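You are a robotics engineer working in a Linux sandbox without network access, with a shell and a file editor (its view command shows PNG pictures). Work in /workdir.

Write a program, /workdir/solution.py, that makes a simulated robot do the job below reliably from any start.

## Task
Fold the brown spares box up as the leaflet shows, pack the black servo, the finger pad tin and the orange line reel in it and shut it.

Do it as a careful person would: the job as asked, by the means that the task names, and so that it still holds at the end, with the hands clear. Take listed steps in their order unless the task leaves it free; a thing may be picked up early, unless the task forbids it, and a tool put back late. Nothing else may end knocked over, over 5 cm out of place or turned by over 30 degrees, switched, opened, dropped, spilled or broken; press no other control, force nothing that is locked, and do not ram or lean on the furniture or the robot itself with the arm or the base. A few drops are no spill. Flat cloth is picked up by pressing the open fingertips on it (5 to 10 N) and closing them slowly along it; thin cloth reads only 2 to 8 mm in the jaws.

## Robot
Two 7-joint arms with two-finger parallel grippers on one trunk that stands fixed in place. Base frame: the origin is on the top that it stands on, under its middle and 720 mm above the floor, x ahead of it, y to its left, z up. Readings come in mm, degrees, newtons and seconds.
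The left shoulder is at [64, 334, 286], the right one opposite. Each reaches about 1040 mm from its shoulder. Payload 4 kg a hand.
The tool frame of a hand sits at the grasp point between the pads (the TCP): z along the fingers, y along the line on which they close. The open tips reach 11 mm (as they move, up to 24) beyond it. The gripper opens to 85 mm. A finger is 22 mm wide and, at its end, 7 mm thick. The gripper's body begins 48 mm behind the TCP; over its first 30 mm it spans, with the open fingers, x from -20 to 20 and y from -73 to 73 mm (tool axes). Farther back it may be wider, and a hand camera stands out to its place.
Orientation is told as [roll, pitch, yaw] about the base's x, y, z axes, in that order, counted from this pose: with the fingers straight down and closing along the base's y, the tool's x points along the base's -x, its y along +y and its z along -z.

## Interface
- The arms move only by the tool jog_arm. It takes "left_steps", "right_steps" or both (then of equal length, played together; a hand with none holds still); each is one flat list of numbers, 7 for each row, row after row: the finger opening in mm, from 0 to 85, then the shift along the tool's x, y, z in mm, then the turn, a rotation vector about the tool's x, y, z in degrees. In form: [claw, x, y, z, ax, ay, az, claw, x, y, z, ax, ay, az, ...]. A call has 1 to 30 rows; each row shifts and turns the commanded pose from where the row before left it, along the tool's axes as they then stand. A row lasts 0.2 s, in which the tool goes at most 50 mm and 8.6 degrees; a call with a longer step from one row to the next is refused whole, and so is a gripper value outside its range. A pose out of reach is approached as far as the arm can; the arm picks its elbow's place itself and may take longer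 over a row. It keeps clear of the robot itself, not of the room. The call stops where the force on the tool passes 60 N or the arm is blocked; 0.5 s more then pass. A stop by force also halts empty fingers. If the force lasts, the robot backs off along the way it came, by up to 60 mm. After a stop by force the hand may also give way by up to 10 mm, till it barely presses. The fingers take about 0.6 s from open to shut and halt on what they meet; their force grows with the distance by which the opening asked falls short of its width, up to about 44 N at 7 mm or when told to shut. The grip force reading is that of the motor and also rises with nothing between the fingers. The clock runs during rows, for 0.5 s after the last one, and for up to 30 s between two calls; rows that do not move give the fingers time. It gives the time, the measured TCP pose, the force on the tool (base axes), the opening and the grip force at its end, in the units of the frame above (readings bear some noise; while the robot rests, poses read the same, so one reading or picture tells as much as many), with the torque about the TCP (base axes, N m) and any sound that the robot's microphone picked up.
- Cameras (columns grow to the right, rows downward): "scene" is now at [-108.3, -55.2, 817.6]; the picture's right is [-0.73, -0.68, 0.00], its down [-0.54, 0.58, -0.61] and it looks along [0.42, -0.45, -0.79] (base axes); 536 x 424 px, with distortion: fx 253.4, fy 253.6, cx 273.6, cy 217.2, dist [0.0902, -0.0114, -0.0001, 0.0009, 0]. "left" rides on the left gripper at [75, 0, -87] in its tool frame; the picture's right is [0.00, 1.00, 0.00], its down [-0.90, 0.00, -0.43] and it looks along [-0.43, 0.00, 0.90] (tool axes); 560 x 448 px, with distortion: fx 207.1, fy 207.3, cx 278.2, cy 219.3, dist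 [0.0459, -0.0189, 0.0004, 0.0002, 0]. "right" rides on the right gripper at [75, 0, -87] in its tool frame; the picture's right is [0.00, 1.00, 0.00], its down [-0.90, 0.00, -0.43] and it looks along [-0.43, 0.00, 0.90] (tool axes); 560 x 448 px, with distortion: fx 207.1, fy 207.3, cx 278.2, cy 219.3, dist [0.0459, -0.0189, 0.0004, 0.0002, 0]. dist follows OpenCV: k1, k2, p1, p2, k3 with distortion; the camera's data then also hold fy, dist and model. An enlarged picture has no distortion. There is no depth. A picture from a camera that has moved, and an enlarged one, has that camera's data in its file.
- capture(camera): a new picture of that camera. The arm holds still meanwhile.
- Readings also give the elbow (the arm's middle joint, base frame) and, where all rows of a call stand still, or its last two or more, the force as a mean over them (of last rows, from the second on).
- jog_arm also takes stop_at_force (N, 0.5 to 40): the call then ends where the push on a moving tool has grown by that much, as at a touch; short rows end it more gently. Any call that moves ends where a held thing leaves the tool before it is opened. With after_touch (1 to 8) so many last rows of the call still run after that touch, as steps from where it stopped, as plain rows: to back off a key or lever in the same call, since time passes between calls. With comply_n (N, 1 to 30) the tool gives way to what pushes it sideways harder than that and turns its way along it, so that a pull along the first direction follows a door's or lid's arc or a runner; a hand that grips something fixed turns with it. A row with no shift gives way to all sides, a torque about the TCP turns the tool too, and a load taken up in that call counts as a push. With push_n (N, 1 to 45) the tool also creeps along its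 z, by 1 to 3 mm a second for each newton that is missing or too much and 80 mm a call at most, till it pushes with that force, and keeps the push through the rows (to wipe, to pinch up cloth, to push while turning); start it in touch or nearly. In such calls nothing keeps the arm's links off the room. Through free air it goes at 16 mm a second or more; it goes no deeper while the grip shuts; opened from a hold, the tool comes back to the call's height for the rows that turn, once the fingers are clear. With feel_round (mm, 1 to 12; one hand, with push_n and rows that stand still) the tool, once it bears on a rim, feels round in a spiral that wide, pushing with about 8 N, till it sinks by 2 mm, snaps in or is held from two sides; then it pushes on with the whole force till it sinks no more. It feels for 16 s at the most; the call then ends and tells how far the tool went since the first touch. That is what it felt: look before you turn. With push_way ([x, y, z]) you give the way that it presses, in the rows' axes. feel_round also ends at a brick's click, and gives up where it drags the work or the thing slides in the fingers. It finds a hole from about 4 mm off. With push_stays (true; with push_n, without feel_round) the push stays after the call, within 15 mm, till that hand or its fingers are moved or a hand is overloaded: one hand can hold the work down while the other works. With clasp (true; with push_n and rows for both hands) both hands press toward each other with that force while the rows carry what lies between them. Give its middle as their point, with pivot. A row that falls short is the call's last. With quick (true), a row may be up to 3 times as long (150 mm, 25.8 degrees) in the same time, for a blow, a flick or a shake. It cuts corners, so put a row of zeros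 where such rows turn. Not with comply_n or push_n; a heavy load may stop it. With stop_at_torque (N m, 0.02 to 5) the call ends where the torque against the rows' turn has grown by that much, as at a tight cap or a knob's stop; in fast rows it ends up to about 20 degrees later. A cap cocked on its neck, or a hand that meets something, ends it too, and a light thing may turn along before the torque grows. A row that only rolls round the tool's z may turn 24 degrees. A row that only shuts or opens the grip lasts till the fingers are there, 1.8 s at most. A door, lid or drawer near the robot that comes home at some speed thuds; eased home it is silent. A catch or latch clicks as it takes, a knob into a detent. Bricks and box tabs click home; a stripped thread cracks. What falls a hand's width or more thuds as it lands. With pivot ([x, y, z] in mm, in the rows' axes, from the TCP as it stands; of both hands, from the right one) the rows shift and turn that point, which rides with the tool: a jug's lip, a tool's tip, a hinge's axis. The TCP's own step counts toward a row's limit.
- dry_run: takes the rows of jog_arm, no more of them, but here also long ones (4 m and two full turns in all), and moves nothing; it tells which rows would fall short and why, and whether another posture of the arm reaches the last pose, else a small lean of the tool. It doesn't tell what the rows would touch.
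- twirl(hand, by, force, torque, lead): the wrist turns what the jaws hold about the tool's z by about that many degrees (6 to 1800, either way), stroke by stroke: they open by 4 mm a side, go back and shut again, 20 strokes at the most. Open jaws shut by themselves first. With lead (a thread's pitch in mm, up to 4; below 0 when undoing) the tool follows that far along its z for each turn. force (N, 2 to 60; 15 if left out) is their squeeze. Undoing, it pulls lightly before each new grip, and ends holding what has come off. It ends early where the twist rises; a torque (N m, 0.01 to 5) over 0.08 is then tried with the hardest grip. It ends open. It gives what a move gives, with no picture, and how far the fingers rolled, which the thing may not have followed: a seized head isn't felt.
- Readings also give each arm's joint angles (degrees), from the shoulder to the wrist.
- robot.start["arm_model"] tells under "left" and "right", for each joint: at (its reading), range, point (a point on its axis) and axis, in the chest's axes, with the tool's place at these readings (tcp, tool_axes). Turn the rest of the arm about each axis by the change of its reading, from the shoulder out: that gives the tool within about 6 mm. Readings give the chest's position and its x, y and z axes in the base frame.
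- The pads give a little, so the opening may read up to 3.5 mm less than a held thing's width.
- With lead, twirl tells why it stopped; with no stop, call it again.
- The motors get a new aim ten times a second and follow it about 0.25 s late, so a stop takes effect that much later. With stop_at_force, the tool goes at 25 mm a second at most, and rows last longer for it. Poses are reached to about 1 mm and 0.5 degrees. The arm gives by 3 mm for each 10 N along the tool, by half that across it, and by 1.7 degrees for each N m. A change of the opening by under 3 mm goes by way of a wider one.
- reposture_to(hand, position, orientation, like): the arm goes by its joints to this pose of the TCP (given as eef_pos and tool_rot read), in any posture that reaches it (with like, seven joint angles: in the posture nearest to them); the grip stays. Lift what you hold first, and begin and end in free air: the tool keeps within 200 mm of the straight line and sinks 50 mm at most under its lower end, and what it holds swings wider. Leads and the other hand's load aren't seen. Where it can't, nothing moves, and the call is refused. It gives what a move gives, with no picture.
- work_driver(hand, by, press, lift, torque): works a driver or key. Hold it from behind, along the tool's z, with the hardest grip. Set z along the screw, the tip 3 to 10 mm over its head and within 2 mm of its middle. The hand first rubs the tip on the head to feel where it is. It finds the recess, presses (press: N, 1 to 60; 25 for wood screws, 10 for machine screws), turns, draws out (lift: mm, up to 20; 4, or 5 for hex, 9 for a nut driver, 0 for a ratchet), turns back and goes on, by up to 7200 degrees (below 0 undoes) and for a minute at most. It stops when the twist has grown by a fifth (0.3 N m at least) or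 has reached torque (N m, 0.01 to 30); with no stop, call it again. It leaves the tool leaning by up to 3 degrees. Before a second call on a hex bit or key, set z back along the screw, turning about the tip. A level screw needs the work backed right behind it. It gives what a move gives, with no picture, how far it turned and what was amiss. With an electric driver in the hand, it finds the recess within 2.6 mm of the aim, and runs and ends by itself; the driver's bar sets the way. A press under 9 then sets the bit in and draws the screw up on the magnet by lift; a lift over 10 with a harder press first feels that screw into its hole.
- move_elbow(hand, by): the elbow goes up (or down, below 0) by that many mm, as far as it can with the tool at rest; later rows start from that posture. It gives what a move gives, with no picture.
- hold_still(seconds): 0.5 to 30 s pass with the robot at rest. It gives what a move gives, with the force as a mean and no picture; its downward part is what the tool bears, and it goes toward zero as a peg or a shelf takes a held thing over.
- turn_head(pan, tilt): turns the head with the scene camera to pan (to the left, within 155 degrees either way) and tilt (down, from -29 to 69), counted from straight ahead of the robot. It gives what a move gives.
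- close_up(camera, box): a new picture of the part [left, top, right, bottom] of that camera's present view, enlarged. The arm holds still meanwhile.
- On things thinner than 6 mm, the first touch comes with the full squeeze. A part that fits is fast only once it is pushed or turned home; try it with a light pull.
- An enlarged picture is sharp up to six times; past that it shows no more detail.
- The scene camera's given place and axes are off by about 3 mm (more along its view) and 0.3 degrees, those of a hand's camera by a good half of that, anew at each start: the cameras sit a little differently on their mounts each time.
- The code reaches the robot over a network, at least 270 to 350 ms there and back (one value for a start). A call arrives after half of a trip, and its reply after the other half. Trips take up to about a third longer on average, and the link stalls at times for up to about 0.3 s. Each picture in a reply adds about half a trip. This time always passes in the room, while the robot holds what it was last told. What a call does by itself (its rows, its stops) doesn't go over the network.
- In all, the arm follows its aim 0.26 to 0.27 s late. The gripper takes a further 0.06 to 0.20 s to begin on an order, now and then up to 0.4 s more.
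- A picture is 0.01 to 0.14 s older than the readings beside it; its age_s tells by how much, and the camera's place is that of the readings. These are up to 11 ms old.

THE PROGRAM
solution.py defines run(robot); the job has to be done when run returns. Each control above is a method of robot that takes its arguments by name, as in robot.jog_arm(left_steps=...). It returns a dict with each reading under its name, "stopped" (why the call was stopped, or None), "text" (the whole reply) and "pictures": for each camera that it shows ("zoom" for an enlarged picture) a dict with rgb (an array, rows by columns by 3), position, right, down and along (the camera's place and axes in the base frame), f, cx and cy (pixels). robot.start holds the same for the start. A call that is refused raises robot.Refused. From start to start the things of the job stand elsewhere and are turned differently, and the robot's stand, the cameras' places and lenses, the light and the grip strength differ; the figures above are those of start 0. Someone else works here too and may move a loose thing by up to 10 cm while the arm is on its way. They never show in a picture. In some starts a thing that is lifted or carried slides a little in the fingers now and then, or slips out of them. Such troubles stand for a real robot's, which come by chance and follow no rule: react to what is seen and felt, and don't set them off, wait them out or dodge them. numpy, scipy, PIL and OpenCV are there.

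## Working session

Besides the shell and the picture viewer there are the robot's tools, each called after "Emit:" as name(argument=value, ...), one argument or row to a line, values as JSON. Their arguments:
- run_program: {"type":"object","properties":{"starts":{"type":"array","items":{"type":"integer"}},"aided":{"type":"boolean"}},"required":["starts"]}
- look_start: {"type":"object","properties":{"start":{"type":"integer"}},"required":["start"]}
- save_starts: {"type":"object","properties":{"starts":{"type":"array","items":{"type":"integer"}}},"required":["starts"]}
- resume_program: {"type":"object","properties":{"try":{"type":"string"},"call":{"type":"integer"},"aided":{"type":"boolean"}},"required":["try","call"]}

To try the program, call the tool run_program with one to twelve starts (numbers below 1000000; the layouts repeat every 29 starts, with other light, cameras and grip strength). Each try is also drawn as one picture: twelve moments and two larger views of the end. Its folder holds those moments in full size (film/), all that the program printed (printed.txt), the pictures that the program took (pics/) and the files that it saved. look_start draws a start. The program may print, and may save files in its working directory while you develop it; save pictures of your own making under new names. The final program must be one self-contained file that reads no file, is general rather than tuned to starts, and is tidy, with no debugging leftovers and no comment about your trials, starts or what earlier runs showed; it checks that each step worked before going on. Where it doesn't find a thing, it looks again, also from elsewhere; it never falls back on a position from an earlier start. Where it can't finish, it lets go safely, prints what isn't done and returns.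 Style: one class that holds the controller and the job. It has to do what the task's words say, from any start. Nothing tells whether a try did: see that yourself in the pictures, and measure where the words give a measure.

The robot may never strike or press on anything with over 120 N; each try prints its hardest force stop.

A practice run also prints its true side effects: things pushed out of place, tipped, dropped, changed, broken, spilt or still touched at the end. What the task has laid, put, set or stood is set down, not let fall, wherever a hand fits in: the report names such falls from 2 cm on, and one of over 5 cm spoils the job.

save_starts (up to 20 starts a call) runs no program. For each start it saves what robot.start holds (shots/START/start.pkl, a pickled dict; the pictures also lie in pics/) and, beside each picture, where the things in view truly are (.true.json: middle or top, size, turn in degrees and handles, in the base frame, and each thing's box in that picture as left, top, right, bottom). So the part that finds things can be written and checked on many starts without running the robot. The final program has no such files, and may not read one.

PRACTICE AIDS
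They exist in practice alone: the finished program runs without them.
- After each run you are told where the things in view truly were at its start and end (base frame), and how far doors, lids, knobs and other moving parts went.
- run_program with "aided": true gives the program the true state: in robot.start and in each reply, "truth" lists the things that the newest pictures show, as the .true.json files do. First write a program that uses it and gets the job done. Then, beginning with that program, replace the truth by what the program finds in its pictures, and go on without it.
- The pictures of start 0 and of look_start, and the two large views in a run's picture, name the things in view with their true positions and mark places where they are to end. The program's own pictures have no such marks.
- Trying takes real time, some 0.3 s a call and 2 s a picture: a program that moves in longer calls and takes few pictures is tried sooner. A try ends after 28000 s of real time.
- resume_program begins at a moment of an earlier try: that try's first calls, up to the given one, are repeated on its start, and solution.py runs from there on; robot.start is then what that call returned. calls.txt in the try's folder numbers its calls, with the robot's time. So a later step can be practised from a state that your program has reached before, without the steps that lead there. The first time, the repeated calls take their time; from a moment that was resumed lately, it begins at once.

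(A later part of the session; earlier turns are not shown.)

```bash
cd /workdir; wc -l src/*.py; cat src/h_fold.py
```

```text
   174 src/a_head.py
    22 src/b_init.py
   283 src/c_plan.py
   344 src/d_see.py
   305 src/e_move.py
   180 src/f_carry.py
   159 src/g_drag.py
   118 src/g_place.py
   317 src/h_fold.py
   112 src/i_job.py
  2014 total

    # ------------------------------------------------------------------ folding

    def posed(self, p, R, step=45.0):
        """The aim for a tool pose that is given in the box frame."""
        return Aim(self.place[0] + self.place[1] @ p, self.place[1] @ R, 0.0, step)

    def take_up(self, name):
        """Chooses how to do a step here, brings both hands over it and looks where the box now is.

        Gives the pushing hand, the holding hand, and the push and the hold in the box frame.
        """
        step = self.step_for(name, self.done)
        for _ in range(3):
            score, hand, i, j = self.rate_step(step, self.place, 0.0)
            if score < 0:
                raise Setback(f"the hands cannot both reach the {name}")
            push, hold = ({key: value[k] for key, value in ways.items() if np.ndim(value)}
                          for ways, k in ((step["push"], i), (step["hold"], j)))
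            goals = {hand: (push["p"][0], push["R"][0]), OTHER[hand]: (hold["p"][0] + HOVER * Z, hold["R"][0])}
            self.bring({h: self.posed(*pose) for h, pose in goals.items()})
            self.find_box(HANDS)
            if all(np.linalg.norm(self.posed(*pose).p - self.aim[h].p) < 14 for h, pose in goals.items()):
                self.expect(name)
                return hand, OTHER[hand], push, hold
        raise Setback("the box did not stay where it was seen")

    def expect(self, name):
        """Sets the guesses for the next look: the step has worked, has got part of the way, or has done nothing."""
        now, before, after = self.guesses[0], self.angles_after(self.done), self.angles_after(self.done + [name])
        changed = {panel: (before.get(panel, 0), angle) for panel, angle in after.items() if before.get(panel) != angle}
        worked, partly = ({**now, **{panel: a + share * (b - a) for panel, (a, b) in changed.items()}} for share in (1, .52))
        self.guesses = [worked, *(self.outcomes(name, worked) or [partly]), now]

    @staticmethod
    def outcomes(name, angles):
        panels, others = OUTCOMES.get(name, ((), ()))
        return [{**angles, **dict(zip(panels, other))} for other in others]

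    def feel_edge(self, hand, held, edge, R, out, squeeze, room=9):
        """Sets the fingertips on the table and pushes them against the card.

        Gives how far its edge is from where it was thought, and how much farther than reckoned the hand has to aim for a force.
        """
        holder, found, slack = OTHER[hand], np.zeros(3), 0.0

        def at(r, force, step):
            return self.loaded(hand, Aim(edge + found + (r - slack) * out, R), force, step)

        self.must_move({holder: self.press(holder, held, 38), hand: [Aim(edge + (room + 2) * out + 8 * Z, R, 0, 25), at(room, 6 * Z, 4)]})
        for _ in range(3):
            if self.force(hand)[2] > 3:
                break
            found[2] -= 2
            self.must_move({hand: [at(room, 6 * Z, 4)]})
        self.note("down", hand, holder)
        level = self.pose(hand)[0][2] - edge[2]
        brace = self.bear(holder, 38 * Z - .6 * squeeze * out)
        way = [at(0, 5 * Z + out, 4)]
        for _ in range(4):
            self.must_move({hand: way + [at(0, 4 * Z + squeeze * out, 3)], holder: [self.aim[holder]] * (3 * len(way)) + [brace]})
            self.note("push", hand, holder)
            p, force, way = self.pose(hand)[0], self.force(hand), []
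            found += dot(p - edge - found, out) * out
            slack = np.clip(dot(p - self.aim[hand].p - self.give(hand) @ force, out), 0, 6)
            if dot(force, out) > .55 * squeeze:
                return vec(*found[:2], level), slack
        raise Setback("the card's edge was not felt")

    def pry(self, hand, held, crease, R, out, depth, angle, squeeze):
        """Lifts a flap by friction on its edge; gives its crease as it was felt."""
        found, slack = self.feel_edge(hand, held, crease + depth * out, R, out, squeeze)
        crease, way = crease + found, []
        for a in np.radians(np.linspace(0, angle, 13)):
            radial, across = np.cos(a) * out + np.sin(a) * Z, np.sin(a) * out - np.cos(a) * Z
            way.append(self.loaded(hand, Aim(crease + (depth - slack) * radial, R), squeeze * radial + min(24 * a, 5) * across, 45))
        self.must_move({hand: way})
        self.note("pried", hand, OTHER[hand])
        return crease

    def fold_flap(self, name):
        """Pries a side, a wing or the flap up, gets behind its edge and pushes it right over, as it springs half back."""
        hand, holder, push, hold = self.take_up(name)
        most, dwell = next(value for key, value in OVERBEND.items() if name.endswith(key))
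        held, depth = self.posed(hold["p"][0], hold["R"][0]), push["depth"]
        out = self.place[1] @ vec(*PANELS[name][2], 0)
        spot, R = self.posed(push["spot"], push["R"][0])[:2]
        crease = spot + self.tip_offset(R, out)
        if self.angles.get(name, 0) < 18:
            crease = self.pry(hand, held, crease, R, out, depth, 36, 18)
        else:
            self.must_move({holder: self.press(holder, held, 38)})

        def at(r, z, force=0 * Z, speed=45):
            return self.loaded(hand, Aim(crease + r * out + z * Z, R), force, speed)

        way = [at(depth + 6, .55 * depth, speed=8), at(depth + 6, 3, speed=12), at(depth - 2, 2, 12 * out, 4)]
        for a in np.radians(np.arange(20, 91, 7)):
            way.append(at(depth * np.cos(a), 2 + min(depth * (np.sin(a) - .26), depth - 17), max(12 - 5 * a, 6) * out))
        self.must_move({hand: way, holder: [self.bear(holder, 38 * Z - 5 * out)]})
        self.note("upright", hand, holder)
        way, radius = [], depth - 12
        for a in np.radians(np.linspace(100, most - 3, 6)):
            force = np.interp(a, np.radians((132, 150)), (6, 20)) if "side" in name else 6
            way.append(at(radius * np.cos(a) + 1.5 * np.sin(a), radius * np.sin(a) + 1.5 - 1.5 * np.cos(a),
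                          force * (np.sin(a) * out - np.cos(a) * Z), 8))
        for _ in range(4):
            self.must_move({hand: way})
            corner = self.pose(hand)[0] - crease - 1.5 * Z
            reached = np.degrees(np.arctan2(corner[2], dot(corner, out))) % 360 + 2.3
            self.note(f"over {reached:.1f}", hand, holder)
            if reached > most - 2 or self.force(hand)[2] > 38:
                break
            way = [self.shifted(hand, -min(1.1 * (most - reached), 6) * Z, 4)]
        if dwell:
            self.must_move({hand: [self.aim[hand]] * dwell})
        self.lift_off(hand, holder)

    def sweep_ear(self, name):
        """Sweeps an ear right round, eases it back, leaves it upward, and nudges its side upright again."""
        hand, holder, push, hold = self.take_up(name)
        way = [self.posed(*pose) for pose in zip(push["path"], push["turns"])]
        first = 0 if self.angles[name] < -52 else 3
        if not first:
            self.must_move({hand: [way[0]._replace(p=way[0].p + 62 * Z)]})
        self.must_move({holder: self.press(holder, self.posed(hold["p"][0], hold["R"][0]), 30),
                        hand: [way[first]._replace(step=15)] + way[first + 1:] + way[-1:] * 10})
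        self.note("swept", hand, holder)
        wall, out = self.posed(push["p"][-1], push["R"][-1], 20), np.sign(PANELS[name][1][0]) * self.place[1][:, 0]
        over = [self.posed(push["p"][1], push["R"][1], 16), *(wall._replace(p=wall.p + 24 * out + z * Z) for z in (40, 0))]
        self.must_move({hand: way[-2:13:-1] + over + [self.loaded(hand, wall, 6 * out, 6)]})
        self.note("nudged", hand, holder)
        self.must_move({hand: [wall._replace(p=wall.p + 16 * out, step=10)]})
        self.lift_off(hand, holder)

    def roll_front(self, name):
        """Rolls the front strip over the ears, or raises it again if it has sprung back, and locks it."""
        hand, holder, push, hold = self.take_up(name)
        held, out = self.posed(hold["p"][0], hold["R"][0]), -self.place[1][:, 1]
        spot, R = self.posed(push["spot"], push["R"][0])[:2]
        middle = spot + self.tip_offset(R, out)

        def along(marks, speed):
            return [self.loaded(hand, Aim(middle - y * out + z * Z, R), f * out + g * Z, speed) for y, z, f, g in marks]

        frames = self.panel_frames(self.angles)
        end = min((PANEL_POINTS[panel] @ frames[panel][0][1] + frames[panel][1][1]).min() for panel in TRAY[4:])
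        if end < -192:
            for angle in (38, 44):
                middle = self.pry(hand, held, middle + 149 * out, R, out, 50.2, angle, 14) - 149 * out
                self.must_move({hand: along(ROLL_START, 6), holder: [self.bear(holder, 38 * Z - 5 * out)]})
                self.note("lifted", hand, holder)
                self.must_move({hand: along(ROLL_UNDER[:1], 12) + along(ROLL_UNDER[1:], 6)})
                self.note(f"under {dot(self.pose(hand)[0] - middle, out):.1f}", hand, holder)
                if dot(self.pose(hand)[0] - middle, out) < 197 or dot(self.force(hand), out) < 7:
                    break
            else:
                raise Setback("the front strip was not lifted")
            way = along(ROLL_OVER, 6)
        else:
            self.must_move({holder: self.press(holder, held, 38)})
            way = along(ROLL_AGAIN if self.rolled and end > -165 else ROLL_UNDER + ROLL_OVER, 6)
        self.must_move({hand: way[:-6]})
        self.note("upright", hand, holder)
        self.must_move({hand: way[-6:]})
        self.note("rolled", hand, holder)
        self.rolled = True
        self.pinch_front(hand, middle - self.tip_offset(R, out), self.place[1] @ push["R"][-1])
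        self.lift_off(hand, holder)

    def pinch_front(self, hand, middle, R):
        """Turns the hand across the wall, comes down astride it, pinches the inner wall home and presses the tabs into their slots.

        The tabs jam on the floor unless the pinch is rocked, so that the inner finger draws them up.
        """
        holder, (along, back, _) = OTHER[hand], self.place[1].T

        def astride(y, z, width, force, step=6, rock=0.0):
            tips = middle + self.tip_offset(R) + y * back + z * Z + TIP[2] * R[:, 2]
            rocked = turn(along, rock) @ R
            return self.loaded(hand, Aim(tips - finger_reach(width) * rocked[:, 2], rocked, width), force * Z, step)

        self.must_move({hand: [astride(*mark) for mark in OVER_WALL]})
        self.note("opened", hand, holder)
        for mark in ASTRIDE:
            self.slip_to(hand, astride(*mark))
        self.note("astride", hand)
        self.must_move({holder: [self.bear(holder, 3 * Z)._replace(step=8)]})
        self.pinching = hand
        self.slip_to(hand, astride(-92, 5, 24, 0, 45))
        self.slip_to(hand, self.aim[hand]._replace(width=0.0))
        self.note(f"pinched {self.reply[hand + '_gripper_width']}", hand)
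        for _ in range(3):
            for rock in (6.0, -3.0):
                self.slip_to(hand, astride(-93, 5, 0, 0, 45, rock))
                self.note(f"rocked {self.reply[hand + '_gripper_width']}", hand)
            if self.reply[hand + "_gripper_width"] < WALL + 1:
                break
        wall = dot(self.pose(hand)[0] + TIP[2] * self.pose(hand)[1][:, 2] - middle, back)
        self.slip_to(hand, astride(wall, 7, 44, 0))
        self.note("let go", hand)
        self.pinching = None
        self.slip_to(hand, astride(wall, 104, 44, 0, 15))
        self.must_move({hand: [astride(wall, 104, 0, 0)] * 3})
        self.move({hand: [astride(wall, 50, 0, 0, 5)]}, stop_at_force=5)
        if self.pose(hand)[0][2] < astride(wall, 58, 0, 0).p[2]:
            self.must_move({hand: [astride(wall, 52, 0, 32, 3)]})
        self.note("top", hand)

    def crease_back(self, name):
        """Raises the lid by a wing and holds it up for a while, so that it will bend at the foot of the back wall."""
        hand, holder, push, hold = self.take_up(name)
        way = [self.posed(*pose, 16) for pose in zip(push["path"], push["turns"])]
        self.must_move({holder: self.press(holder, self.posed(hold["p"][0], hold["R"][0]), 28),
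                        hand: [self.aim[hand]._replace(width=36)] * 2 + [way[0]._replace(width=36)]})
        self.pinch(hand)
        self.must_move({hand: way[1:7] + way[6:7] * 10})
        self.note("raised", hand)
        self.must_move({hand: way[7:]})
        self.pinch(hand, 30)
        self.note("let go", hand)
        self.lift_off(hand, holder)

    def shut_lid(self, name):
        """One hand brings the lid over from behind and clamps it; the other bends the flap in behind the front wall."""
        hand, holder, push, hold = self.take_up(name)
        back = self.place[1][:, 1]
        behind, clamp = ([self.posed(*pose, 16) for pose in zip(push[part], push[part + " turns"])] for part in ("behind", "clamp"))
        stop, guide = (self.posed(hold["p"][k], hold["R"][k], 20) for k in (0, -1))

        def off(aim, shift, step=20):
            return aim._replace(p=aim.p + shift, step=step)

        def tuck(away, step=5):
            return self.loaded(holder, off(guide, -away * back), -2 * back, step)

        self.must_move({hand: [aim._replace(step=40) for aim in behind[:2]],
                        holder: [off(stop, 35 * Z - 20 * back), off(stop, -20 * back), off(stop, 0 * Z, 5)]})
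        self.note("behind", hand, holder)
        for way in (behind[2:8], behind[8:]) if self.angles["lid"] < 25 else (behind[-1:],):
            self.must_move({hand: way})
            self.note("raise", hand, holder)
        self.must_move({hand: [self.loaded(hand, clamp[0], force * Z) for force in (6, 28)]})
        self.note("clamp", hand, holder)
        self.guesses = [guess for guess in self.guesses if guess["lid"] > 25]
        self.must_move({holder: [self.loaded(holder, stop, -7 * back, 2)]})
        self.note("feel", holder)
        felt = np.clip(dot(self.pose(holder)[0] - stop.p, back), -5, 5)
        guide = off(guide, felt * back)
        self.must_move({holder: [off(stop, -35 * back), off(guide, -50 * back, 30), tuck(20, 10)]})
        self.note("tuck 20", holder)
        self.must_move({holder: [tuck(0, 4)]})
        self.note("tuck 0", holder)
        top, tucked = off(guide, 22 * back - 3 * Z), dot(self.force(holder), back) > -10
        if tucked:
            self.must_move({hand: [self.loaded(hand, aim, 28 * Z) for aim in clamp[1:] for _ in range(2)],
                            holder: [tuck(0)] * 3 + [tuck(9, 1.5), tuck(25)]})
            self.note("lower", hand, holder)
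            p, R = self.pose(hand)
            tucked = p[2] + TIP[2] * R[2, 2] < 53.7
        self.must_move({holder: [off(guide, -45 * back), off(guide, -45 * back + 60 * Z)]})
        if tucked:
            self.must_move({holder: [off(top, 60 * Z)]})
            self.move({holder: [off(top, 10 * Z, 5)]}, stop_at_force=3.5)
            self.note("felt", hand, holder)
            tucked = self.pose(holder)[0][2] < top.p[2] + 15
        if tucked:
            self.must_move({holder: [self.loaded(holder, top, 12 * Z)] * 10})
            self.note("press", hand, holder)
        self.lift_off(hand, holder)
        self.stand_back(120)
        if not tucked:
            self.guesses.append(self.guesses.pop(0))
            raise Setback("the flap did not go in behind the front wall")

    def stand_back(self, most):
        """Raises both hands as far as there is room, and gives the card time to spring back if it will."""
        rises = np.linspace(0, most, 5)[:, None] * Z
        gaps = [self.air_gaps(hand, aim.p + rises, aim.R, aim.width)[:, :5].min(1) for hand, aim in self.aim.items()]
        rise = rises[np.cumprod(np.min(gaps, 0)[1:] > 8).sum()]
        self.move({hand: [self.shifted(hand, rise, 30)] for hand in HANDS})
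        self.call("hold_still", seconds=3)

    def stays(self, name):
        """Whether a step's panel was last seen folded."""
        angle = self.angles.get(name, 0) + self.angles.get("back wall", 0) * (name == "lid")
        return angle >= next(least for key, least in LEAST_ANGLE.items() if name.endswith(key))

    def fold(self, name):
        """Does a step, and looks whether the card stays as it should; in doubt, and at the shut lid, also from higher up."""
        moves = {"front wall": self.roll_front, "back wall": self.crease_back, "lid": self.shut_lid}
        moves.get(name, self.sweep_ear if "ear" in name else self.fold_flap)(name)
        before, guesses = self.as_slide(self.place), list(self.guesses)
        views = self.find_box(HANDS)
        if "ear" in name and self.angles[name] > 0:
            dragged = int(self.travel(before, self.as_slide(self.place)) > 22)
            self.guesses, self.angles[name] = [guesses[dragged]], guesses[dragged][name]
        if name == "lid" or not self.stays(name) and "ear" not in name:
            self.withdraw()
            self.face(self.place[0])
            self.guesses = guesses
            self.find_box(("scene", *HANDS), views)
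        self.note("done " + name)
        if not self.stays(name):
            if name == "back wall":
                self.done = [step for step in self.done if step not in BACK_EARS]
                self.steps, self.scores = {}, {}
            raise Setback(f"the {name} did not stay folded")
        if name == "front wall" and self.clicks < 2:
            self.clicks += 1
            raise Setback("the tabs were not heard to click home")
        self.done.append(name)
        if name == "back wall":
            self.guesses = [guess for guess in self.guesses if guess.get(name, 0) > 0]
        elif "front wall" not in self.done or "ear" not in name:
            self.guesses = [self.angles_after(self.done)]
            self.angles = {**self.guesses[0], name: self.angles[name]}
```

```bash
cd /workdir; cat src/a_head.py src/b_init.py src/i_job.py
```

```text
"""Folds the spares box, packs the servo, the tin and the reel in it and shuts it.

Lengths are in mm, angles in degrees, forces in N. The box frame has its origin in the
middle of the box floor, x to the right, y toward the lid and z up.
"""
import itertools
from collections import Counter, namedtuple

import cv2
import numpy as np
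from scipy.ndimage import maximum_filter1d
from scipy.spatial.transform import Rotation

X, Y, Z = np.eye(3)
DOWN = np.diag([-1.0, 1.0, -1.0])
CIRCLE = np.array([(np.cos(a), np.sin(a)) for a in np.arange(16) * np.pi / 8])
HANDS = ("left", "right")
OTHER = {"left": "right", "right": "left"}

# Arm and hand. Balls are x, y, z, radius in the tool frame; the first four are the fingers.
UPPER_ARM, FOREARM, WRIST_TO_TCP = 421.0, 314.0, 309.5
TIP = np.array([11.0, 6.3, 24.2])
HAND_BALLS = np.array([
    (0, 3, 12, 13), (0, -3, 12, 13), (0, 3, -8, 15), (0, -3, -8, 15),
    (0, 20, -28, 20), (0, -20, -28, 20), (0, 42, -58, 24), (0, -42, -58, 24),
    (0, 0, -62, 26), (0, 0, -105, 43), (77, 0, -95, 24), (-40, 0, -95, 25), (0, 0, -155, 45),
    (50, 0, -152, 31), (0, 0, -205, 46), (0, 0, -258, 47), (0, 0, -310, 50)], float)
BALL_SPREAD = np.array([.5, -.5, .5, -.5, .45, -.45, .12, -.12] + [0] * 9)

# The leaflet stands as an A: half its length, half its foot, how far its ridge is set back, and its height.
LEAFLET = (210.0, 96.5, 45.0, 265.0)

# How far things stand out from the upper part of the back wall, and how high a hand waits over the card.
PEGS, HOVER = 120.0, 60.0

# How far a thing is lifted to carry it over the free table, and over the walls of the box.
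LOW_LIFT, HIGH_LIFT = 28.0, 75.0

# The things to pack: name -> (opening of the jaws round it, radius that it takes up, height).
SERVO, REEL, TIN = "black servo", "orange line reel", "finger pad tin"
ITEMS = {SERVO: (72.0, 32.0, 20.0), TIN: (70.0, 24.5, 19.0), REEL: (70.0, 25.0, 19.0)}
SERVO_BLOCKS = ((20, -18.5, 18.5), (27, 8, 10.5))
SERVO_LABEL = np.array([(x, y, 20) for x in (-15.5, 15.5) for y in (-16.5, 6)])

# The colour of each thing's top and of its underside, with the least share of it on a spot.
ITEM_COLOURS = {SERVO: (("purple", .12), ("black", .35)), REEL: (("orange", .12),), TIN: (("white", .3), ("grey", .5))}

# How far a hand may be held back from its aim before its arm counts as blocked.
MOST_GIVE = 32.0

# The blank: panel -> (parent, a point of its crease, direction away from the parent, outline).
CARD, WALL = 3.0, 9.5
PANELS = {
    "floor": (None, (0, 0), (0, 1), [(-91.5, -96.5), (91.5, -96.5), (91.5, 96.5), (-91.5, 96.5)]),
    "front wall": ("floor", (0, -96.5), (0, -1), [(-93, -96.5), (-93, -145.7), (93, -145.7), (93, -96.5)]),
    "wall top": ("front wall", (0, -145.7), (0, -1), [(-91, -145.7), (-88.5, -152.3), (88.5, -152.3), (91, -145.7)]),
    "inner wall": ("wall top", (0, -152.3), (0, -1), [(-88.5, -152.3), (-86, -199.2), (86, -199.2), (88.5, -152.3)]),
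    "back wall": ("floor", (0, 96.5), (0, 1), [(-91.5, 96.5), (91.5, 96.5), (91.5, 145.9), (-91.5, 145.9)]),
    "lid": ("back wall", (0, 145.9), (0, 1), [(-88, 145.9), (88, 145.9), (88, 329), (-88, 329)]),
    "lid flap": ("lid", (0, 329), (0, 1), [(-83, 329), (83, 329), (72, 371), (-72, 371)]),
}
for _name, _s in (("right", 1), ("left", -1)):
    for _panel, _parent, _point, _out, _outline in (
            ("side", "floor", (91.5, 0), (1, 0), [(91.5, -93.3), (140.7, -93.3), (140.7, 93.3), (91.5, 93.3)]),
            ("front ear", _name + " side", (116.5, -93.3), (0, -1),
             [(94.5, -93.3), (94.5, -153), (128, -153), (138.5, -133), (138.5, -93.3)]),
            ("back ear", _name + " side", (116.5, 93.3), (0, 1),
             [(94.5, 93.3), (138.5, 93.3), (138.5, 130), (128, 149.5), (94.5, 149.5)]),
            ("lid wing", "lid", (87.5, 250), (1, 0),
             [(87.5, 152), (103, 156), (117, 167), (126, 182), (129, 197), (129, 307), (87.5, 323)])):
        PANELS[f"{_name} {_panel}"] = (_parent, (_s * _point[0], _point[1]), (_s * _out[0], _out[1]),
                                       [(_s * x, y) for x, y in _outline][::_s])

# Each panel as points along its edges, on both faces.
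PANEL_POINTS = {
    name: np.array([(*point, z) for a, b in zip(outline, outline[1:] + outline[:1]) for z in (0, CARD)
                    for point in np.linspace(a, b, int(np.hypot(*np.subtract(a, b)) / 50) + 1, endpoint=False)])
    for name, (_, _, _, outline) in PANELS.items()}

# The folds in the leaflet's order; within a stage the order is free.
STAGES = (("right side", "left side"), ("right front ear", "left front ear", "right back ear", "left back ear"),
          ("front wall",), ("right lid wing", "left lid wing", "lid flap"), ("back wall",), ("lid",))
TRAY = ("right side", "left side", "right front ear", "left front ear", "front wall", "wall top", "inner wall")
BACK_EARS = STAGES[1][2:]

# The angles at which a step leaves the panels that it moves.
FOLDED = {"front wall": dict.fromkeys(TRAY + BACK_EARS, 90), "lid flap": {"lid flap": 58}, "back wall": {"back wall": 24, "lid": 5},
          "lid": dict.fromkeys(("back wall", "lid", "lid flap"), 90)}
for _name in ("right", "left"):
    _ears = _name + " front ear", _name + " back ear"
    FOLDED[_name + " side"] = {_name + " side": 85, **dict.fromkeys(_ears, -37)}
    FOLDED.update({_ear: {_ear: 86} for _ear in _ears}, **{_name + " lid wing": {_name + " lid wing": 100}})

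# How far a flap is bent over and for how many rows it is held there, and the least angle at which a panel counts as folded
# (the lid's together with the back wall's).
OVERBEND = {"side": (161, 0), "wing": (176, 7), "flap": (110, 0)}
LEAST_ANGLE = {"side": 68, "ear": 45, "front wall": 75, "wing": 72, "flap": 35, "back wall": 11, "lid": 166}

# Where the things go in the box frame: clear of the wings, of the flap and of the finger that holds the floor.
PACKED = {SERVO: (0, 50, CARD), TIN: (-34, -6, CARD), REEL: (34, -6, CARD)}

# The fingertips' ways over the front strip: y, z, and the forces that they bear outward and upward.
# The first lifts the front wall along, so that the strip breaks at the crease nearer to it and its tabs will reach the floor.
# The second passes under the strip's edge, unless that still lies flat.
ROLL_START = ((-206, 24, 0, 0), (-206, 0, 0, 4), (-199, 0, 10, 3), (-198, 7, 10, 0), (-193.5, 21, 7, 1), (-185.5, 37, 6, 1),
              (-175.5, 51, 6, 2), (-162, 60, 5, 2), (-154, 62, 4, 1))
ROLL_UNDER = ((-208, 48, 0, 0), (-206, 2, 0, 0), (-193, 2, 6, 0))
ROLL_OVER = ((-188, 13, 8, 0), (-172, 23, 6, 0), (-145, 33, 6, 0), (-136, 46, 5, 0), (-124, 56, 4, 0), (-108, 64, 3, 1), (-92, 69, 3, 1),
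             (-74, 70, 2, 2), (-58, 66, 2, 3))
ROLL_AGAIN = ((-175, 50, 0, 0), (-160, 25, 0, 0), (-130, 30, 2, 0), (-115, 38, 3, 0), (-106, 46, 3, 0), (-104, 53, 3, 0), (-97, 59, 3, 2),
              (-88, 62, 3, 3), (-74, 63, 2, 3), (-58, 63, 2, 3))

# The way over the wall and down astride it: y of the hand's middle, z of the fingertips, the opening, and the force that they bear upward.
OVER_WALL = ((-67, 62, 0, 4), (-75, 61, 16, 4, 9), (-83, 61, 32, 4, 9), (-91, 61, 48, 4, 9), (-99, 61, 64, 4, 9), (-99, 43, 64, 6))
ASTRIDE = ((-91, 41, 46, 6), (-86.5, 36, 33, 7), (-86.5, 5, 33, 4))

# Other angles at which some steps may leave their panels: they spring back, or a crease bends that should not or the wrong way.
OUTCOMES = {
    **{ear: ((ear,), ((27,), (-80,))) for ear in STAGES[1]},
    "front wall": (TRAY[4:], ((8, 40, 8), (50, 49, 20), (48, 52, 52), (46, 38, 64), (50, 14, 76), (19, 18, 80))),
    "back wall": (("back wall", "lid"), ((80, 4), (50, 4), (26, 25), (0, 25))),
    "lid": (("back wall", "lid", "lid flap"), ((86, 72, 45), (68, 60, 45), (50, 52, 45), (50, 55, 8), (26, 36, 45), (80, 4, 45))),
}

# The fingertips' way behind the lid: y, z, and how far above them the lid's end lies on the fingers.
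BEHIND_LID = np.array([
    (350, 180, 0), (348, 38, 0), (321, 38, 24), (296, 94, 24), (258, 140, 24), (209, 175, 24),
    (154, 192, 24), (93, 190, 0), (50, 175, 0), (24, 146, 0), (22, 110, 0), (44, 78, 0), (68, 63, 0)], float)

# Where a hand is told to be, how wide, and the longest shift in a row on the way there.
Aim = namedtuple("Aim", "p R width step", defaults=(0.0, 45.0))


def vec(*parts):
    return np.array(parts, float)


def unit(v):
    return v / np.maximum(np.linalg.norm(v, axis=-1, keepdims=True), 1e-9)


def turn(axis, angle):
    """Rotation matrices about an axis; axis and angle may be stacks."""
    return Rotation.from_rotvec(unit(np.asarray(axis, float)) * np.radians(angle)[..., None]).as_matrix()


def dot(a, b):
    return (a * b).sum(-1)


def apply(R, v):
    return (R @ v[..., None])[..., 0]


def wrap(angle):
    return (angle + 180) % 360 - 180


def heading_of(axes):
    return np.degrees(np.arctan2(axes[1, 0], axes[0, 0]))


def finger_reach(width):
    """How far the fingertips reach beyond the TCP at that opening."""
    return np.sqrt(57.5 ** 2 - (width / 2 - 5.5) ** 2) - 33


class Setback(Exception):
    """A step did not work out this time."""


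class Lost(Setback):
    """A thing is not where it was thought to be; the plan for the folds still stands."""


class BoxJob:
    """Controls both arms and does the job."""

    def __init__(self, robot):
        self.robot = robot
        self.reply = start = robot.start
        self.chest, self.arm_model = np.array(start["chest position"]), start["arm_model"]
        self.shoulder = {hand: self.chest + vec(*self.arm_model[hand]["point"][0][:2], 0) for hand in HANDS}
        self.head = head = np.array(start["pictures"]["scene"]["position"])
        self.posts = [(s * (1, 1, 0), s, 52) for s in self.shoulder.values()]
        self.posts += [(vec(0, 0, 0), vec(0, 0, 90), 50), (vec(-10, 0, 110), vec(35, 0, 110), 40),
                       (vec(0, 0, 110), head * .7, 25), (head * .7, head, 45)]
        self.radii = np.r_[HAND_BALLS[:, 3], [47] * 3, [52] * 4]
        self.table = self.leaflet = self.place = self.plan = None
        self.shaped = None, None
        self.angles, self.items, self.steps, self.scores, self.done = {}, {}, {}, {}, []
        self.carrying = self.pinching = None
        self.packed, self.fallen, self.barred = set(), {}, []
        self.guesses, self.clicks = [{}], 0
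        self.rolled = self.bumped = False
        self.aim = {hand: Aim(*self.pose(hand), min(start[hand + "_gripper_width"], 85.0)) for hand in HANDS}

    # ------------------------------------------------------------------ the job

    def limber_up(self):
        """Lifts the hands over the leaflet's height, unwinds the wrists and takes the elbows away from the back wall."""
        ways = {}
        for hand, sign in zip(HANDS, (-1, 1)):
            (p, R, *_), shoulder, elbow = self.aim[hand], self.shoulder[hand], vec(*self.reply[hand + "_elbow"])
            p, roll = vec(*p[:2], max(p[2], LEAFLET[3] + 80)), sign * self.reply[hand + "_joint angles"][6]
            away = -np.sign(np.cross(elbow - shoulder, (*self.table[1, :2], 0))[2])
            swing = turn(Z, away * np.clip((PEGS + 70 - self.table_gaps(elbow)[1]) / 5, 0, 10))
            ways[hand] = [Aim(p, R), Aim(shoulder + swing @ (p - shoulder), swing @ turn(Z, np.clip(roll, -90, 90) - roll) @ R)]
        self.move(ways)
        for _ in range(2):
            self.raise_elbows(60)

    def survey(self):
        """Finds the table, the leaflet, the blank and the things."""
        if self.table is None:
            views = [self.view(picture) for picture in self.robot.start["pictures"].values()]
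            self.find_table(views)
            self.limber_up()
            views += self.look("scene")
        else:
            views = self.look(*HANDS)
            for side in (-300, 300):
                self.face(vec(350, side, 0))
                views += self.look("scene")
        self.find_table(views)
        self.find_leaflet(views)
        views = [self.crop(view) for view in views]
        _, q, _, agreed = self.fit_box(views, self.search_box(views), {}, 4, 1)
        if agreed < .8:
            raise Setback("the blank was not seen")
        self.place = self.from_slide(q)
        self.seek_items(views)

    def work(self):
        """Does all that is left to do."""
        if self.place is None:
            self.survey()
        else:
            if self.bumped:
                self.face(self.leaflet[0])
                self.find_leaflet([self.view(self.call("capture", camera="scene")["pictures"]["scene"])])
                self.bumped, self.plan, self.scores = False, None, {}
            self.face(self.place[0])
            self.find_box(("scene", *HANDS))
            if len(self.items) < len(ITEMS):
                views = self.look(*HANDS)
                self.review(views)
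                self.seek_items(views + self.look("scene"))
        self.plan = self.plan or self.plan_work(self.as_slide(self.place), self.done, len(self.scores) + 20000)
        if self.plan is None:
            raise Setback("no place was found where both hands reach the card")
        packing = next((k for k, (_, names) in enumerate(self.plan) if "back wall" in names), 0)
        for k, (path, names) in enumerate(self.plan):
            names = [name for name in names if name not in self.done]
            if names:
                self.slide_to(path[-1], names, [later for later, _ in self.plan[k + 1:packing + 1]])
            for name in names:
                if name == "back wall":
                    self.pack()
                self.fold(name)

    def let_go(self):
        """Puts back what is carried, opens a pinch and lifts the hands that are low, the higher one first."""
        if self.carrying:
            self.attempt(lambda: self.carry_to(self.carrying[2]))
        if self.carrying:
            self.attempt(lambda: self.set_down(self.carrying[2].p[2]))
        if self.pinching:
            self.pinch(self.pinching, 30)
        low = sorted((hand for hand in HANDS if self.pose(hand)[0][2] < 95), key=lambda hand: -self.pose(hand)[0][2])
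        if low:
            self.lift_off(*low)

    def withdraw(self):
        """Takes both hands away from the box."""
        for hand in HANDS if self.place else ():
            self.bring({hand: self.aside(hand, self.aim[OTHER[hand]], Aim(self.place[0] + 60 * Z, DOWN))})

    def attempt(self, action):
        """Carries out an action; gives what went wrong, or None."""
        try:
            action()
        except (Setback, self.robot.Refused) as error:
            self.note(f"setback: {error}")
            self.plan = self.plan if isinstance(error, Lost) else None
            return str(error)

    def run(self):
        """Works on after each setback, till ten have come at the same point of the job."""
        setbacks = Counter()
        while 10 not in setbacks.values():
            trouble = self.attempt(self.work)
            self.attempt(self.let_go)
            if not trouble:
                break
            point = len(self.done), len(self.packed)
            setbacks[point] += 1
            if setbacks[point] > 2:
                self.attempt(self.withdraw)
            if setbacks[point] % 4 == 0:
                self.barred, self.scores = [], {}
        self.attempt(self.withdraw)
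        if trouble:
            left = [name for names in STAGES for name in names if name not in self.done]
            loose = [name for name in ITEMS if name not in self.packed]
            print(f"Not finished, as {trouble}. Not folded: {', '.join(left) or 'nothing'}. Not packed: {', '.join(loose) or 'nothing'}.")
        else:
            print("The box is folded, packed and shut.")
```

```bash
cd /workdir; cat src/e_move.py
```

```text
    # ------------------------------------------------------------------ moving

    def call(self, name, **arguments):
        reply = getattr(self.robot, name)(**arguments)
        self.reply = reply if "left_eef_pos" in reply else self.reply
        self.clicks += str(reply.get("heard")).count("click")
        self.bumped |= "passed its limit" in str(reply.get("stopped"))
        return reply

    def pose(self, hand):
        turned = Rotation.from_euler("xyz", self.reply[hand + "_tool_rot"], degrees=True).as_matrix()
        return vec(*self.reply[hand + "_eef_pos"]), turned @ DOWN

    def force(self, hand):
        return vec(*self.reply[hand + "_wrist_force"])

    def settle(self, hand, loaded=False):
        """After a move that was cut short, takes the measured pose as the aim, less what a loaded hand gives."""
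        (p, R), force = self.pose(hand), self.force(hand)
        self.aim[hand] = Aim(p - self.give(hand) @ force if loaded and np.linalg.norm(force) > 4 else p, R, self.aim[hand].width)

    def trim(self, hand):
        """Draws the aim of a hand that rests in free air toward its measured pose, so that no offset builds up."""
        off = self.pose(hand)[0] - self.aim[hand].p
        if np.linalg.norm(self.force(hand)) < 3.5:
            self.aim[hand] = self.shifted(hand, np.interp(np.linalg.norm(off), (3, 7), (.5, 1)) * off)

    def chain(self, hand, angles):
        """The TCP, the tool's axes, the joints' places and the Jacobian at these joint angles."""
        model = self.arm_model[hand]
        R, shift, points, axes = np.eye(3), self.chest, [], []
        for angle, at, point, axis in zip(angles, model["at"], np.array(model["point"]), np.array(model["axis"])):
            points.append(R @ point + shift)
            axes.append(R @ unit(axis))
            R = R @ turn(axis, angle - at)
            shift = points[-1] - R @ point
        p = R @ model["tcp"] + shift
        return p, R @ np.transpose(model["tool_axes"]), np.array(points), np.r_[np.cross(axes, p - points).T, np.transpose(axes)]

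    def give(self, hand):
        """The matrix that tells how far a hand yields, where it now is, to a force on it."""
        _, R, _, J = self.chain(hand, self.reply[hand + "_joint angles"])
        return 1e-6 * J[:3] @ J[:3].T + .16 * np.eye(3) + .12 * np.outer(R[:, 2], R[:, 2])

    def shifted(self, hand, shift, step=45):
        aim = self.aim[hand]
        return aim._replace(p=aim.p + shift, step=step)

    def rows(self, hand, way):
        """The rows that lead a hand through these aims, each with the aim that it reaches."""
        p, R = self.aim[hand][:2]
        rows = []
        for aim in way:
            twist = Rotation.from_matrix(R.T @ aim.R).as_rotvec()
            n = int(np.ceil(max(1, np.linalg.norm(aim.p - p) / aim.step, np.degrees(np.linalg.norm(twist)) / 8.4)))
            shift, part = (aim.p - p) / n, Rotation.from_rotvec(twist / n).as_matrix()
            for _ in range(n):
                row = [aim.width, *(shift @ R), *np.degrees(twist / n)]
                p, R = p + shift, R @ part
                rows.append((row, Aim(p, R, aim.width)))
        return rows

    def move(self, ways, **options):
        """Leads the hands through their lists of aims, together; tells whether they got through."""
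        rows = {hand: self.rows(hand, way) for hand, way in ways.items()}
        count = max(map(len, rows.values()))
        for part in rows.values():
            last = part[-1][1]
            part += [([last.width] + [0] * 6, last)] * (count - len(part))
        for first in range(0, count, 30):
            parts = {hand: part[first:first + 30] for hand, part in rows.items()}
            self.call("jog_arm", **options,
                      **{hand + "_steps": [float(x) for row, _ in part for x in row] for hand, part in parts.items()})
            self.aim.update({hand: part[-1][1] for hand, part in parts.items()})
            if self.reply["stopped"]:
                for hand in HANDS:
                    self.settle(hand)
                return False
            for short in filter(self.fell_short, rows):
                self.bar(short, self.aim[short])
                for hand in rows:
                    self.settle(hand, loaded=True)
                return False
        return True

    def bar(self, hand, aim):
        """Keeps later plans away from an aim that a hand could not get to."""
        self.barred.append((hand, aim.p - WRIST_TO_TCP * aim.R[:, 2]))
        self.scores.clear()

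    def fell_short(self, hand):
        """Whether the last call could not bring a hand to its aim."""
        told = any(key.startswith(hand + " hand out of reach") and "short by" in str(value) for key, value in self.reply.items())
        return told or np.linalg.norm(self.pose(hand)[0] - self.aim[hand].p) > 12 + 2 * np.linalg.norm(self.force(hand))

    def check_stop(self):
        if self.reply["stopped"]:
            raise Setback(f"a move ended early ({self.reply['stopped']})")

    def must_move(self, ways):
        if not self.move(ways):
            self.check_stop()
            raise Setback("a hand did not reach its aim")

    def slip_to(self, hand, aim):
        """Goes on to an aim also where the robot halts because the card has slid between the fingers."""
        for _ in range(9):
            if self.move({hand: [aim]}) or "held thing" not in str(self.reply["stopped"]):
                break
        self.check_stop()

    def polar(self, hand, aim):
        """A pose as bearing, distance and height of the wrist from the shoulder, heading and lean."""
        span = aim.p - WRIST_TO_TCP * aim.R[:, 2] - self.shoulder[hand]
        bearing = np.degrees(np.arctan2(span[1], span[0]))
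        local = turn(Z, -bearing) @ aim.R
        lean = -unit(local[:2, 2]) * np.degrees(np.arccos(np.clip(-local[2, 2], -1, 1)))
        heading, roll = -heading_of(self.tool_turn(0.0, lean).T @ local), self.posture(hand, aim.p, aim.R)[2]
        return vec(bearing, np.hypot(*span[:2]), span[2], roll + wrap(heading - roll), *lean)

    def from_polar(self, hand, q):
        flat = q.reshape(-1, 6)
        about = turn(Z, flat[:, 0])
        R = about @ self.tool_turn(flat[:, 3], flat[:, 4:])
        p = self.shoulder[hand] + about[..., 0] * flat[:, 1:2] + flat[:, 2:3] * Z + WRIST_TO_TCP * R[..., 2]
        return p.reshape(*q.shape[:-1], 3), R.reshape(*q.shape[:-1], 3, 3)

    def air_gaps(self, hand, p, R, width, *others):
        """The clearances of an arm in free air, one for each kind of obstacle, with the other arm at these aims.

        What is carried also keeps away from the table's open edge.
        """
        balls, ease = self.arm_shape(hand, p, R, width)
        gaps = [ease + 10, *self.room_gaps(hand, balls), balls[..., :4, 2].min(-1) - 40]
        if self.carries(hand):
            gaps.append(np.maximum(self.table_gaps(p)[..., 3] / 8 + 10, 9))
        if self.angles:
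            gaps.append(self.card_gap((balls[..., :14, :] - self.place[0]) @ self.place[1], self.angles))
        gaps += [self.ball_gap(balls, self.arm_shape(OTHER[hand], *other[:3])[0]) - 8 for other in others]
        return np.stack(gaps, -1)

    def arms_apart(self, hand, aim, other):
        return self.ball_gap(self.arm_shape(hand, *aim[:3])[0], self.arm_shape(OTHER[hand], *other[:3])[0])

    def route(self, hand, start, goal, other, wary):
        """Aims that lead a hand through free air to its goal, with that much more room to the other arm than to all else; or None."""
        a, b = self.polar(hand, start), self.polar(hand, goal)
        width = max(start.width, goal.width)
        ends = [self.air_gaps(hand, *aim[:2], width, other) for aim in (start, goal)]
        if ends[1].min() < -12 or self.arms_apart(hand, goal, other) < 2:
            return None
        t = np.linspace(0, 1, 25)
        rise = 5 * (np.abs(b - a) / (6, 45, 45, 8, 8, 8)).max() * t[:, None]
        enough = np.minimum(ends[0].min() + rise, ends[1].min() + rise[::-1]).clip(9, 22) + wary * np.eye(len(ends[0]))[-1]
        need = np.minimum(np.minimum(ends[0] + rise, ends[1] + rise[::-1]) - 3, enough)
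        bumps = np.stack([np.interp(t, (0, .25, .75, 1), weights) for weights in ((0, 1, 0, 0), (0, 0, 1, 0))], 1)
        line, rng = a + t[:, None] * (b - a), np.random.default_rng(2)
        bend, best = np.zeros((1, 2, 6)), None
        for spread in (1, .6, 3, 1.5, .6, .3, 0):
            q = line + bumps @ bend
            lack = np.maximum(need - self.air_gaps(hand, *self.from_polar(hand, q), width, other), 0).max((1, 2))
            cost = lack + (np.abs(np.diff(q, axis=1)) / (6, 45, 45, 8, 8, 8)).max(2).sum(1) / 3
            k = np.argmin(cost)
            best = (lack[k], q[k], bend[k])
            if lack[k] < 1:
                break
            noise = rng.normal(size=(120, 1, 6)) + .6 * rng.normal(size=(120, 2, 6))
            noise[0] = 0
            bend = bend[k] + spread * noise * (14, 60, 60, 25, 10, 10) * rng.uniform(.3, 1, (120, 1, 1))
        if best[0] > 14:
            return None
        q = best[1]
        effort = np.r_[0, np.cumsum(1e-6 + self.efforts(*self.from_polar(hand, q)))]
        marks = np.linspace(0, effort[-1], int(effort[-1]) + 2)[1:]
        p, R = self.from_polar(hand, np.stack([np.interp(marks, effort, column) for column in q.T], 1))
        return [Aim(*pose, goal.width, 49) for pose in zip(p, R)]

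    def low_route(self, hand, start, goal, other, wary):
        """The same for a hand that carries a thing: slower, and as low as the room allows, so that a fall would do no harm."""
        level = self.carrying[2].p[2]
        start = start._replace(p=vec(*start.p[:2], max(start.p[2], level + HIGH_LIFT)))
        way = self.route(hand, start, goal, other, wary)
        if way is None:
            return None
        p, R = (np.array([aim[k] for aim in [start] + way]) for k in (0, 1))
        crowded = np.any([np.linalg.norm((p - centre)[:, :2], axis=1) < 75 for centre, _ in self.items.values()], 0)
        drops = np.outer(np.maximum(p[:, 2] - level - LOW_LIFT - 14 * crowded, 0), np.linspace(0, 1, 6))
        gaps = np.delete(self.air_gaps(hand, p[:, None] - drops[..., None] * Z, R[:, None], 0.0, other), 5, -1)
        free = np.cumprod((gaps >= np.minimum(gaps[:, :1], 36) - 1).all(-1), 1)
        heights = maximum_filter1d(p[:, 2] - (drops * free).max(1), 3)
        return [Aim(vec(*point[:2], z), axes, 0.0, 30) for point, z, axes in zip(p, heights, R)]

    @staticmethod
    def efforts(p, R):
        """How many rows the stretches between these poses take."""
        angles = np.degrees(Rotation.from_matrix(np.swapaxes(R[:-1], 1, 2) @ R[1:]).magnitude())
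        return np.maximum(np.linalg.norm(np.diff(p, axis=0), axis=1) / 44, angles / 7.8)

    def aside(self, hand, *others):
        """A pose out of the way for a hand, on its own side, with the other arm at these aims."""
        q = np.array(list(itertools.product(np.arange(-96, 97, 12), (320, 400, 480), (170, 260, 330),
                                            (-70, 0, 70), [0], [0])), float)
        p, R = self.from_polar(hand, q)
        gap = self.air_gaps(hand, p, R, self.aim[hand].width, *others).min(-1)
        far = (np.abs(q - self.polar(hand, self.aim[hand])) / (6, 45, 45, 8, 8, 8)).max(1)
        apart = np.min([np.linalg.norm((p - other.p)[:, :2], axis=1) for other in others], 0)
        across = np.maximum(250 - p[:, 1] * np.sign(self.shoulder[hand][1]), 0)
        k = np.argmin(far / 2 + across / 12 - np.minimum(gap, 40) - np.minimum(apart, 350) / 12)
        return Aim(p[k], R[k], self.aim[hand].width)

    def plans(self, goals):
        """Orders of single moves that may bring the hands to their goals, the shortest first."""
        for order in itertools.permutations(goals):
            if len(order) == 2 or self.arms_apart(order[0], goals[order[0]], self.aim[OTHER[order[0]]]) > 70:
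                yield [(hand, goals[hand]) for hand in order]
        for order in itertools.permutations(goals):
            hand, other = order[0], OTHER[order[0]]
            yield [(other, self.aside(other, self.aim[hand], goals[hand]))] + [(h, goals[h]) for h in order]
        for order in itertools.permutations(goals):
            hand, other = order[0], OTHER[order[0]]
            away = self.aside(other, goals[hand])
            yield [(hand, self.aside(hand, self.aim[other], away)), (other, away)] + [(h, goals[h]) for h in order]

    def legs(self, goals, wary):
        """The moves, one hand at a time, that bring the hands to their goals; or None."""
        for plan in self.plans(goals):
            aims, legs = dict(self.aim), []
            for hand, goal in plan:
                way = (self.low_route if self.carries(hand) else self.route)(hand, aims[hand], goal, aims[OTHER[hand]], wary)
                if way is None:
                    break
                aims[hand] = way[-1]
                legs += [{hand: part} for part in self.portions(way)]
            else:
                return legs

    def bring(self, goals):
        """Brings one hand or both through free air to these aims; a hand that is in the way goes aside.

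        Where an arm falls short, the elbows are put right and a wider way is tried.
        """
        known = len(self.barred)
        for wary in (25, 50):
            del self.barred[known:]
            legs = self.legs(goals, wary) or self.legs(goals, 0)
            if not legs:
                for hand, goal in goals.items():
                    self.bar(hand, goal)
                break
            for leg in legs:
                through = self.move(leg)
                self.check_stop()
                self.raise_elbows(60 if through else 25)
                if not through:
                    break
            else:
                return
        raise Setback("no free way for the arms")

    @staticmethod
    def portions(way, most=14):
        count = -(-len(way) // most)
        return [way[k * len(way) // count:(k + 1) * len(way) // count] for k in range(count)]

    def raise_elbows(self, most):
        """Puts an elbow that has drifted farther than that back on top, where the clearances count on it."""
        for hand in HANDS:
            off = self.posture(hand, *self.pose(hand))[1] - self.reply[hand + "_elbow"]
            if np.linalg.norm(off) > most:
                self.call("move_elbow", hand=hand, by=float(off[2] + 30))

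    def loaded(self, hand, aim, force, step=5):
        """The aim at which a hand that stands at this aim's pose bears that force; a stretched arm gets less."""
        beyond = self.give(hand) @ force
        return aim._replace(p=aim.p - beyond * min(1, MOST_GIVE / (np.linalg.norm(beyond) + 1e-9)), step=step)

    def bear(self, hand, force):
        """The aim at which a hand that presses on the card comes to bear that force, or as much of it as its arm can."""
        give, p = self.give(hand), self.pose(hand)[0]
        beyond = p - self.aim[hand].p - give @ self.force(hand) + np.outer(np.linspace(1, .4, 25), give @ force)
        return self.aim[hand]._replace(p=p - beyond[np.argmax(np.linalg.norm(beyond, axis=1) < MOST_GIVE)], step=3)

    def press(self, hand, held, force):
        """The aims that bring a hand down on the card with that force."""
        return [held._replace(p=held.p + 6 * Z, step=30), self.loaded(hand, held, force * Z, 6)]

    def lift_off(self, *hands):
        """Lifts these hands straight up and clear, one after the other; the other way round if an arm is in the way."""
        tops = {hand: max(100, self.pose(hand)[0][2] + 55) for hand in hands}
        for order in (hands, hands[::-1]):
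            ways, wait = {}, 0
            for hand in order:
                p = self.pose(hand)[0]
                ways[hand] = [self.aim[hand]] * wait + [self.aim[hand]._replace(p=vec(*p[:2], z), step=step)
                                                        for z, step in ((p[2] + 10, 14), (tops[hand], 25))]
                wait = len(self.rows(hand, ways[hand]))
            if self.move(ways):
                return
        raise Setback("the hands could not be lifted clear")

    def pinch(self, hand, width=0.0):
        """Shuts the fingers on the card where they stand, or opens them that wide."""
        self.pinching = None if width else hand
        self.must_move({hand: [self.aim[hand]._replace(width=width)]})
```

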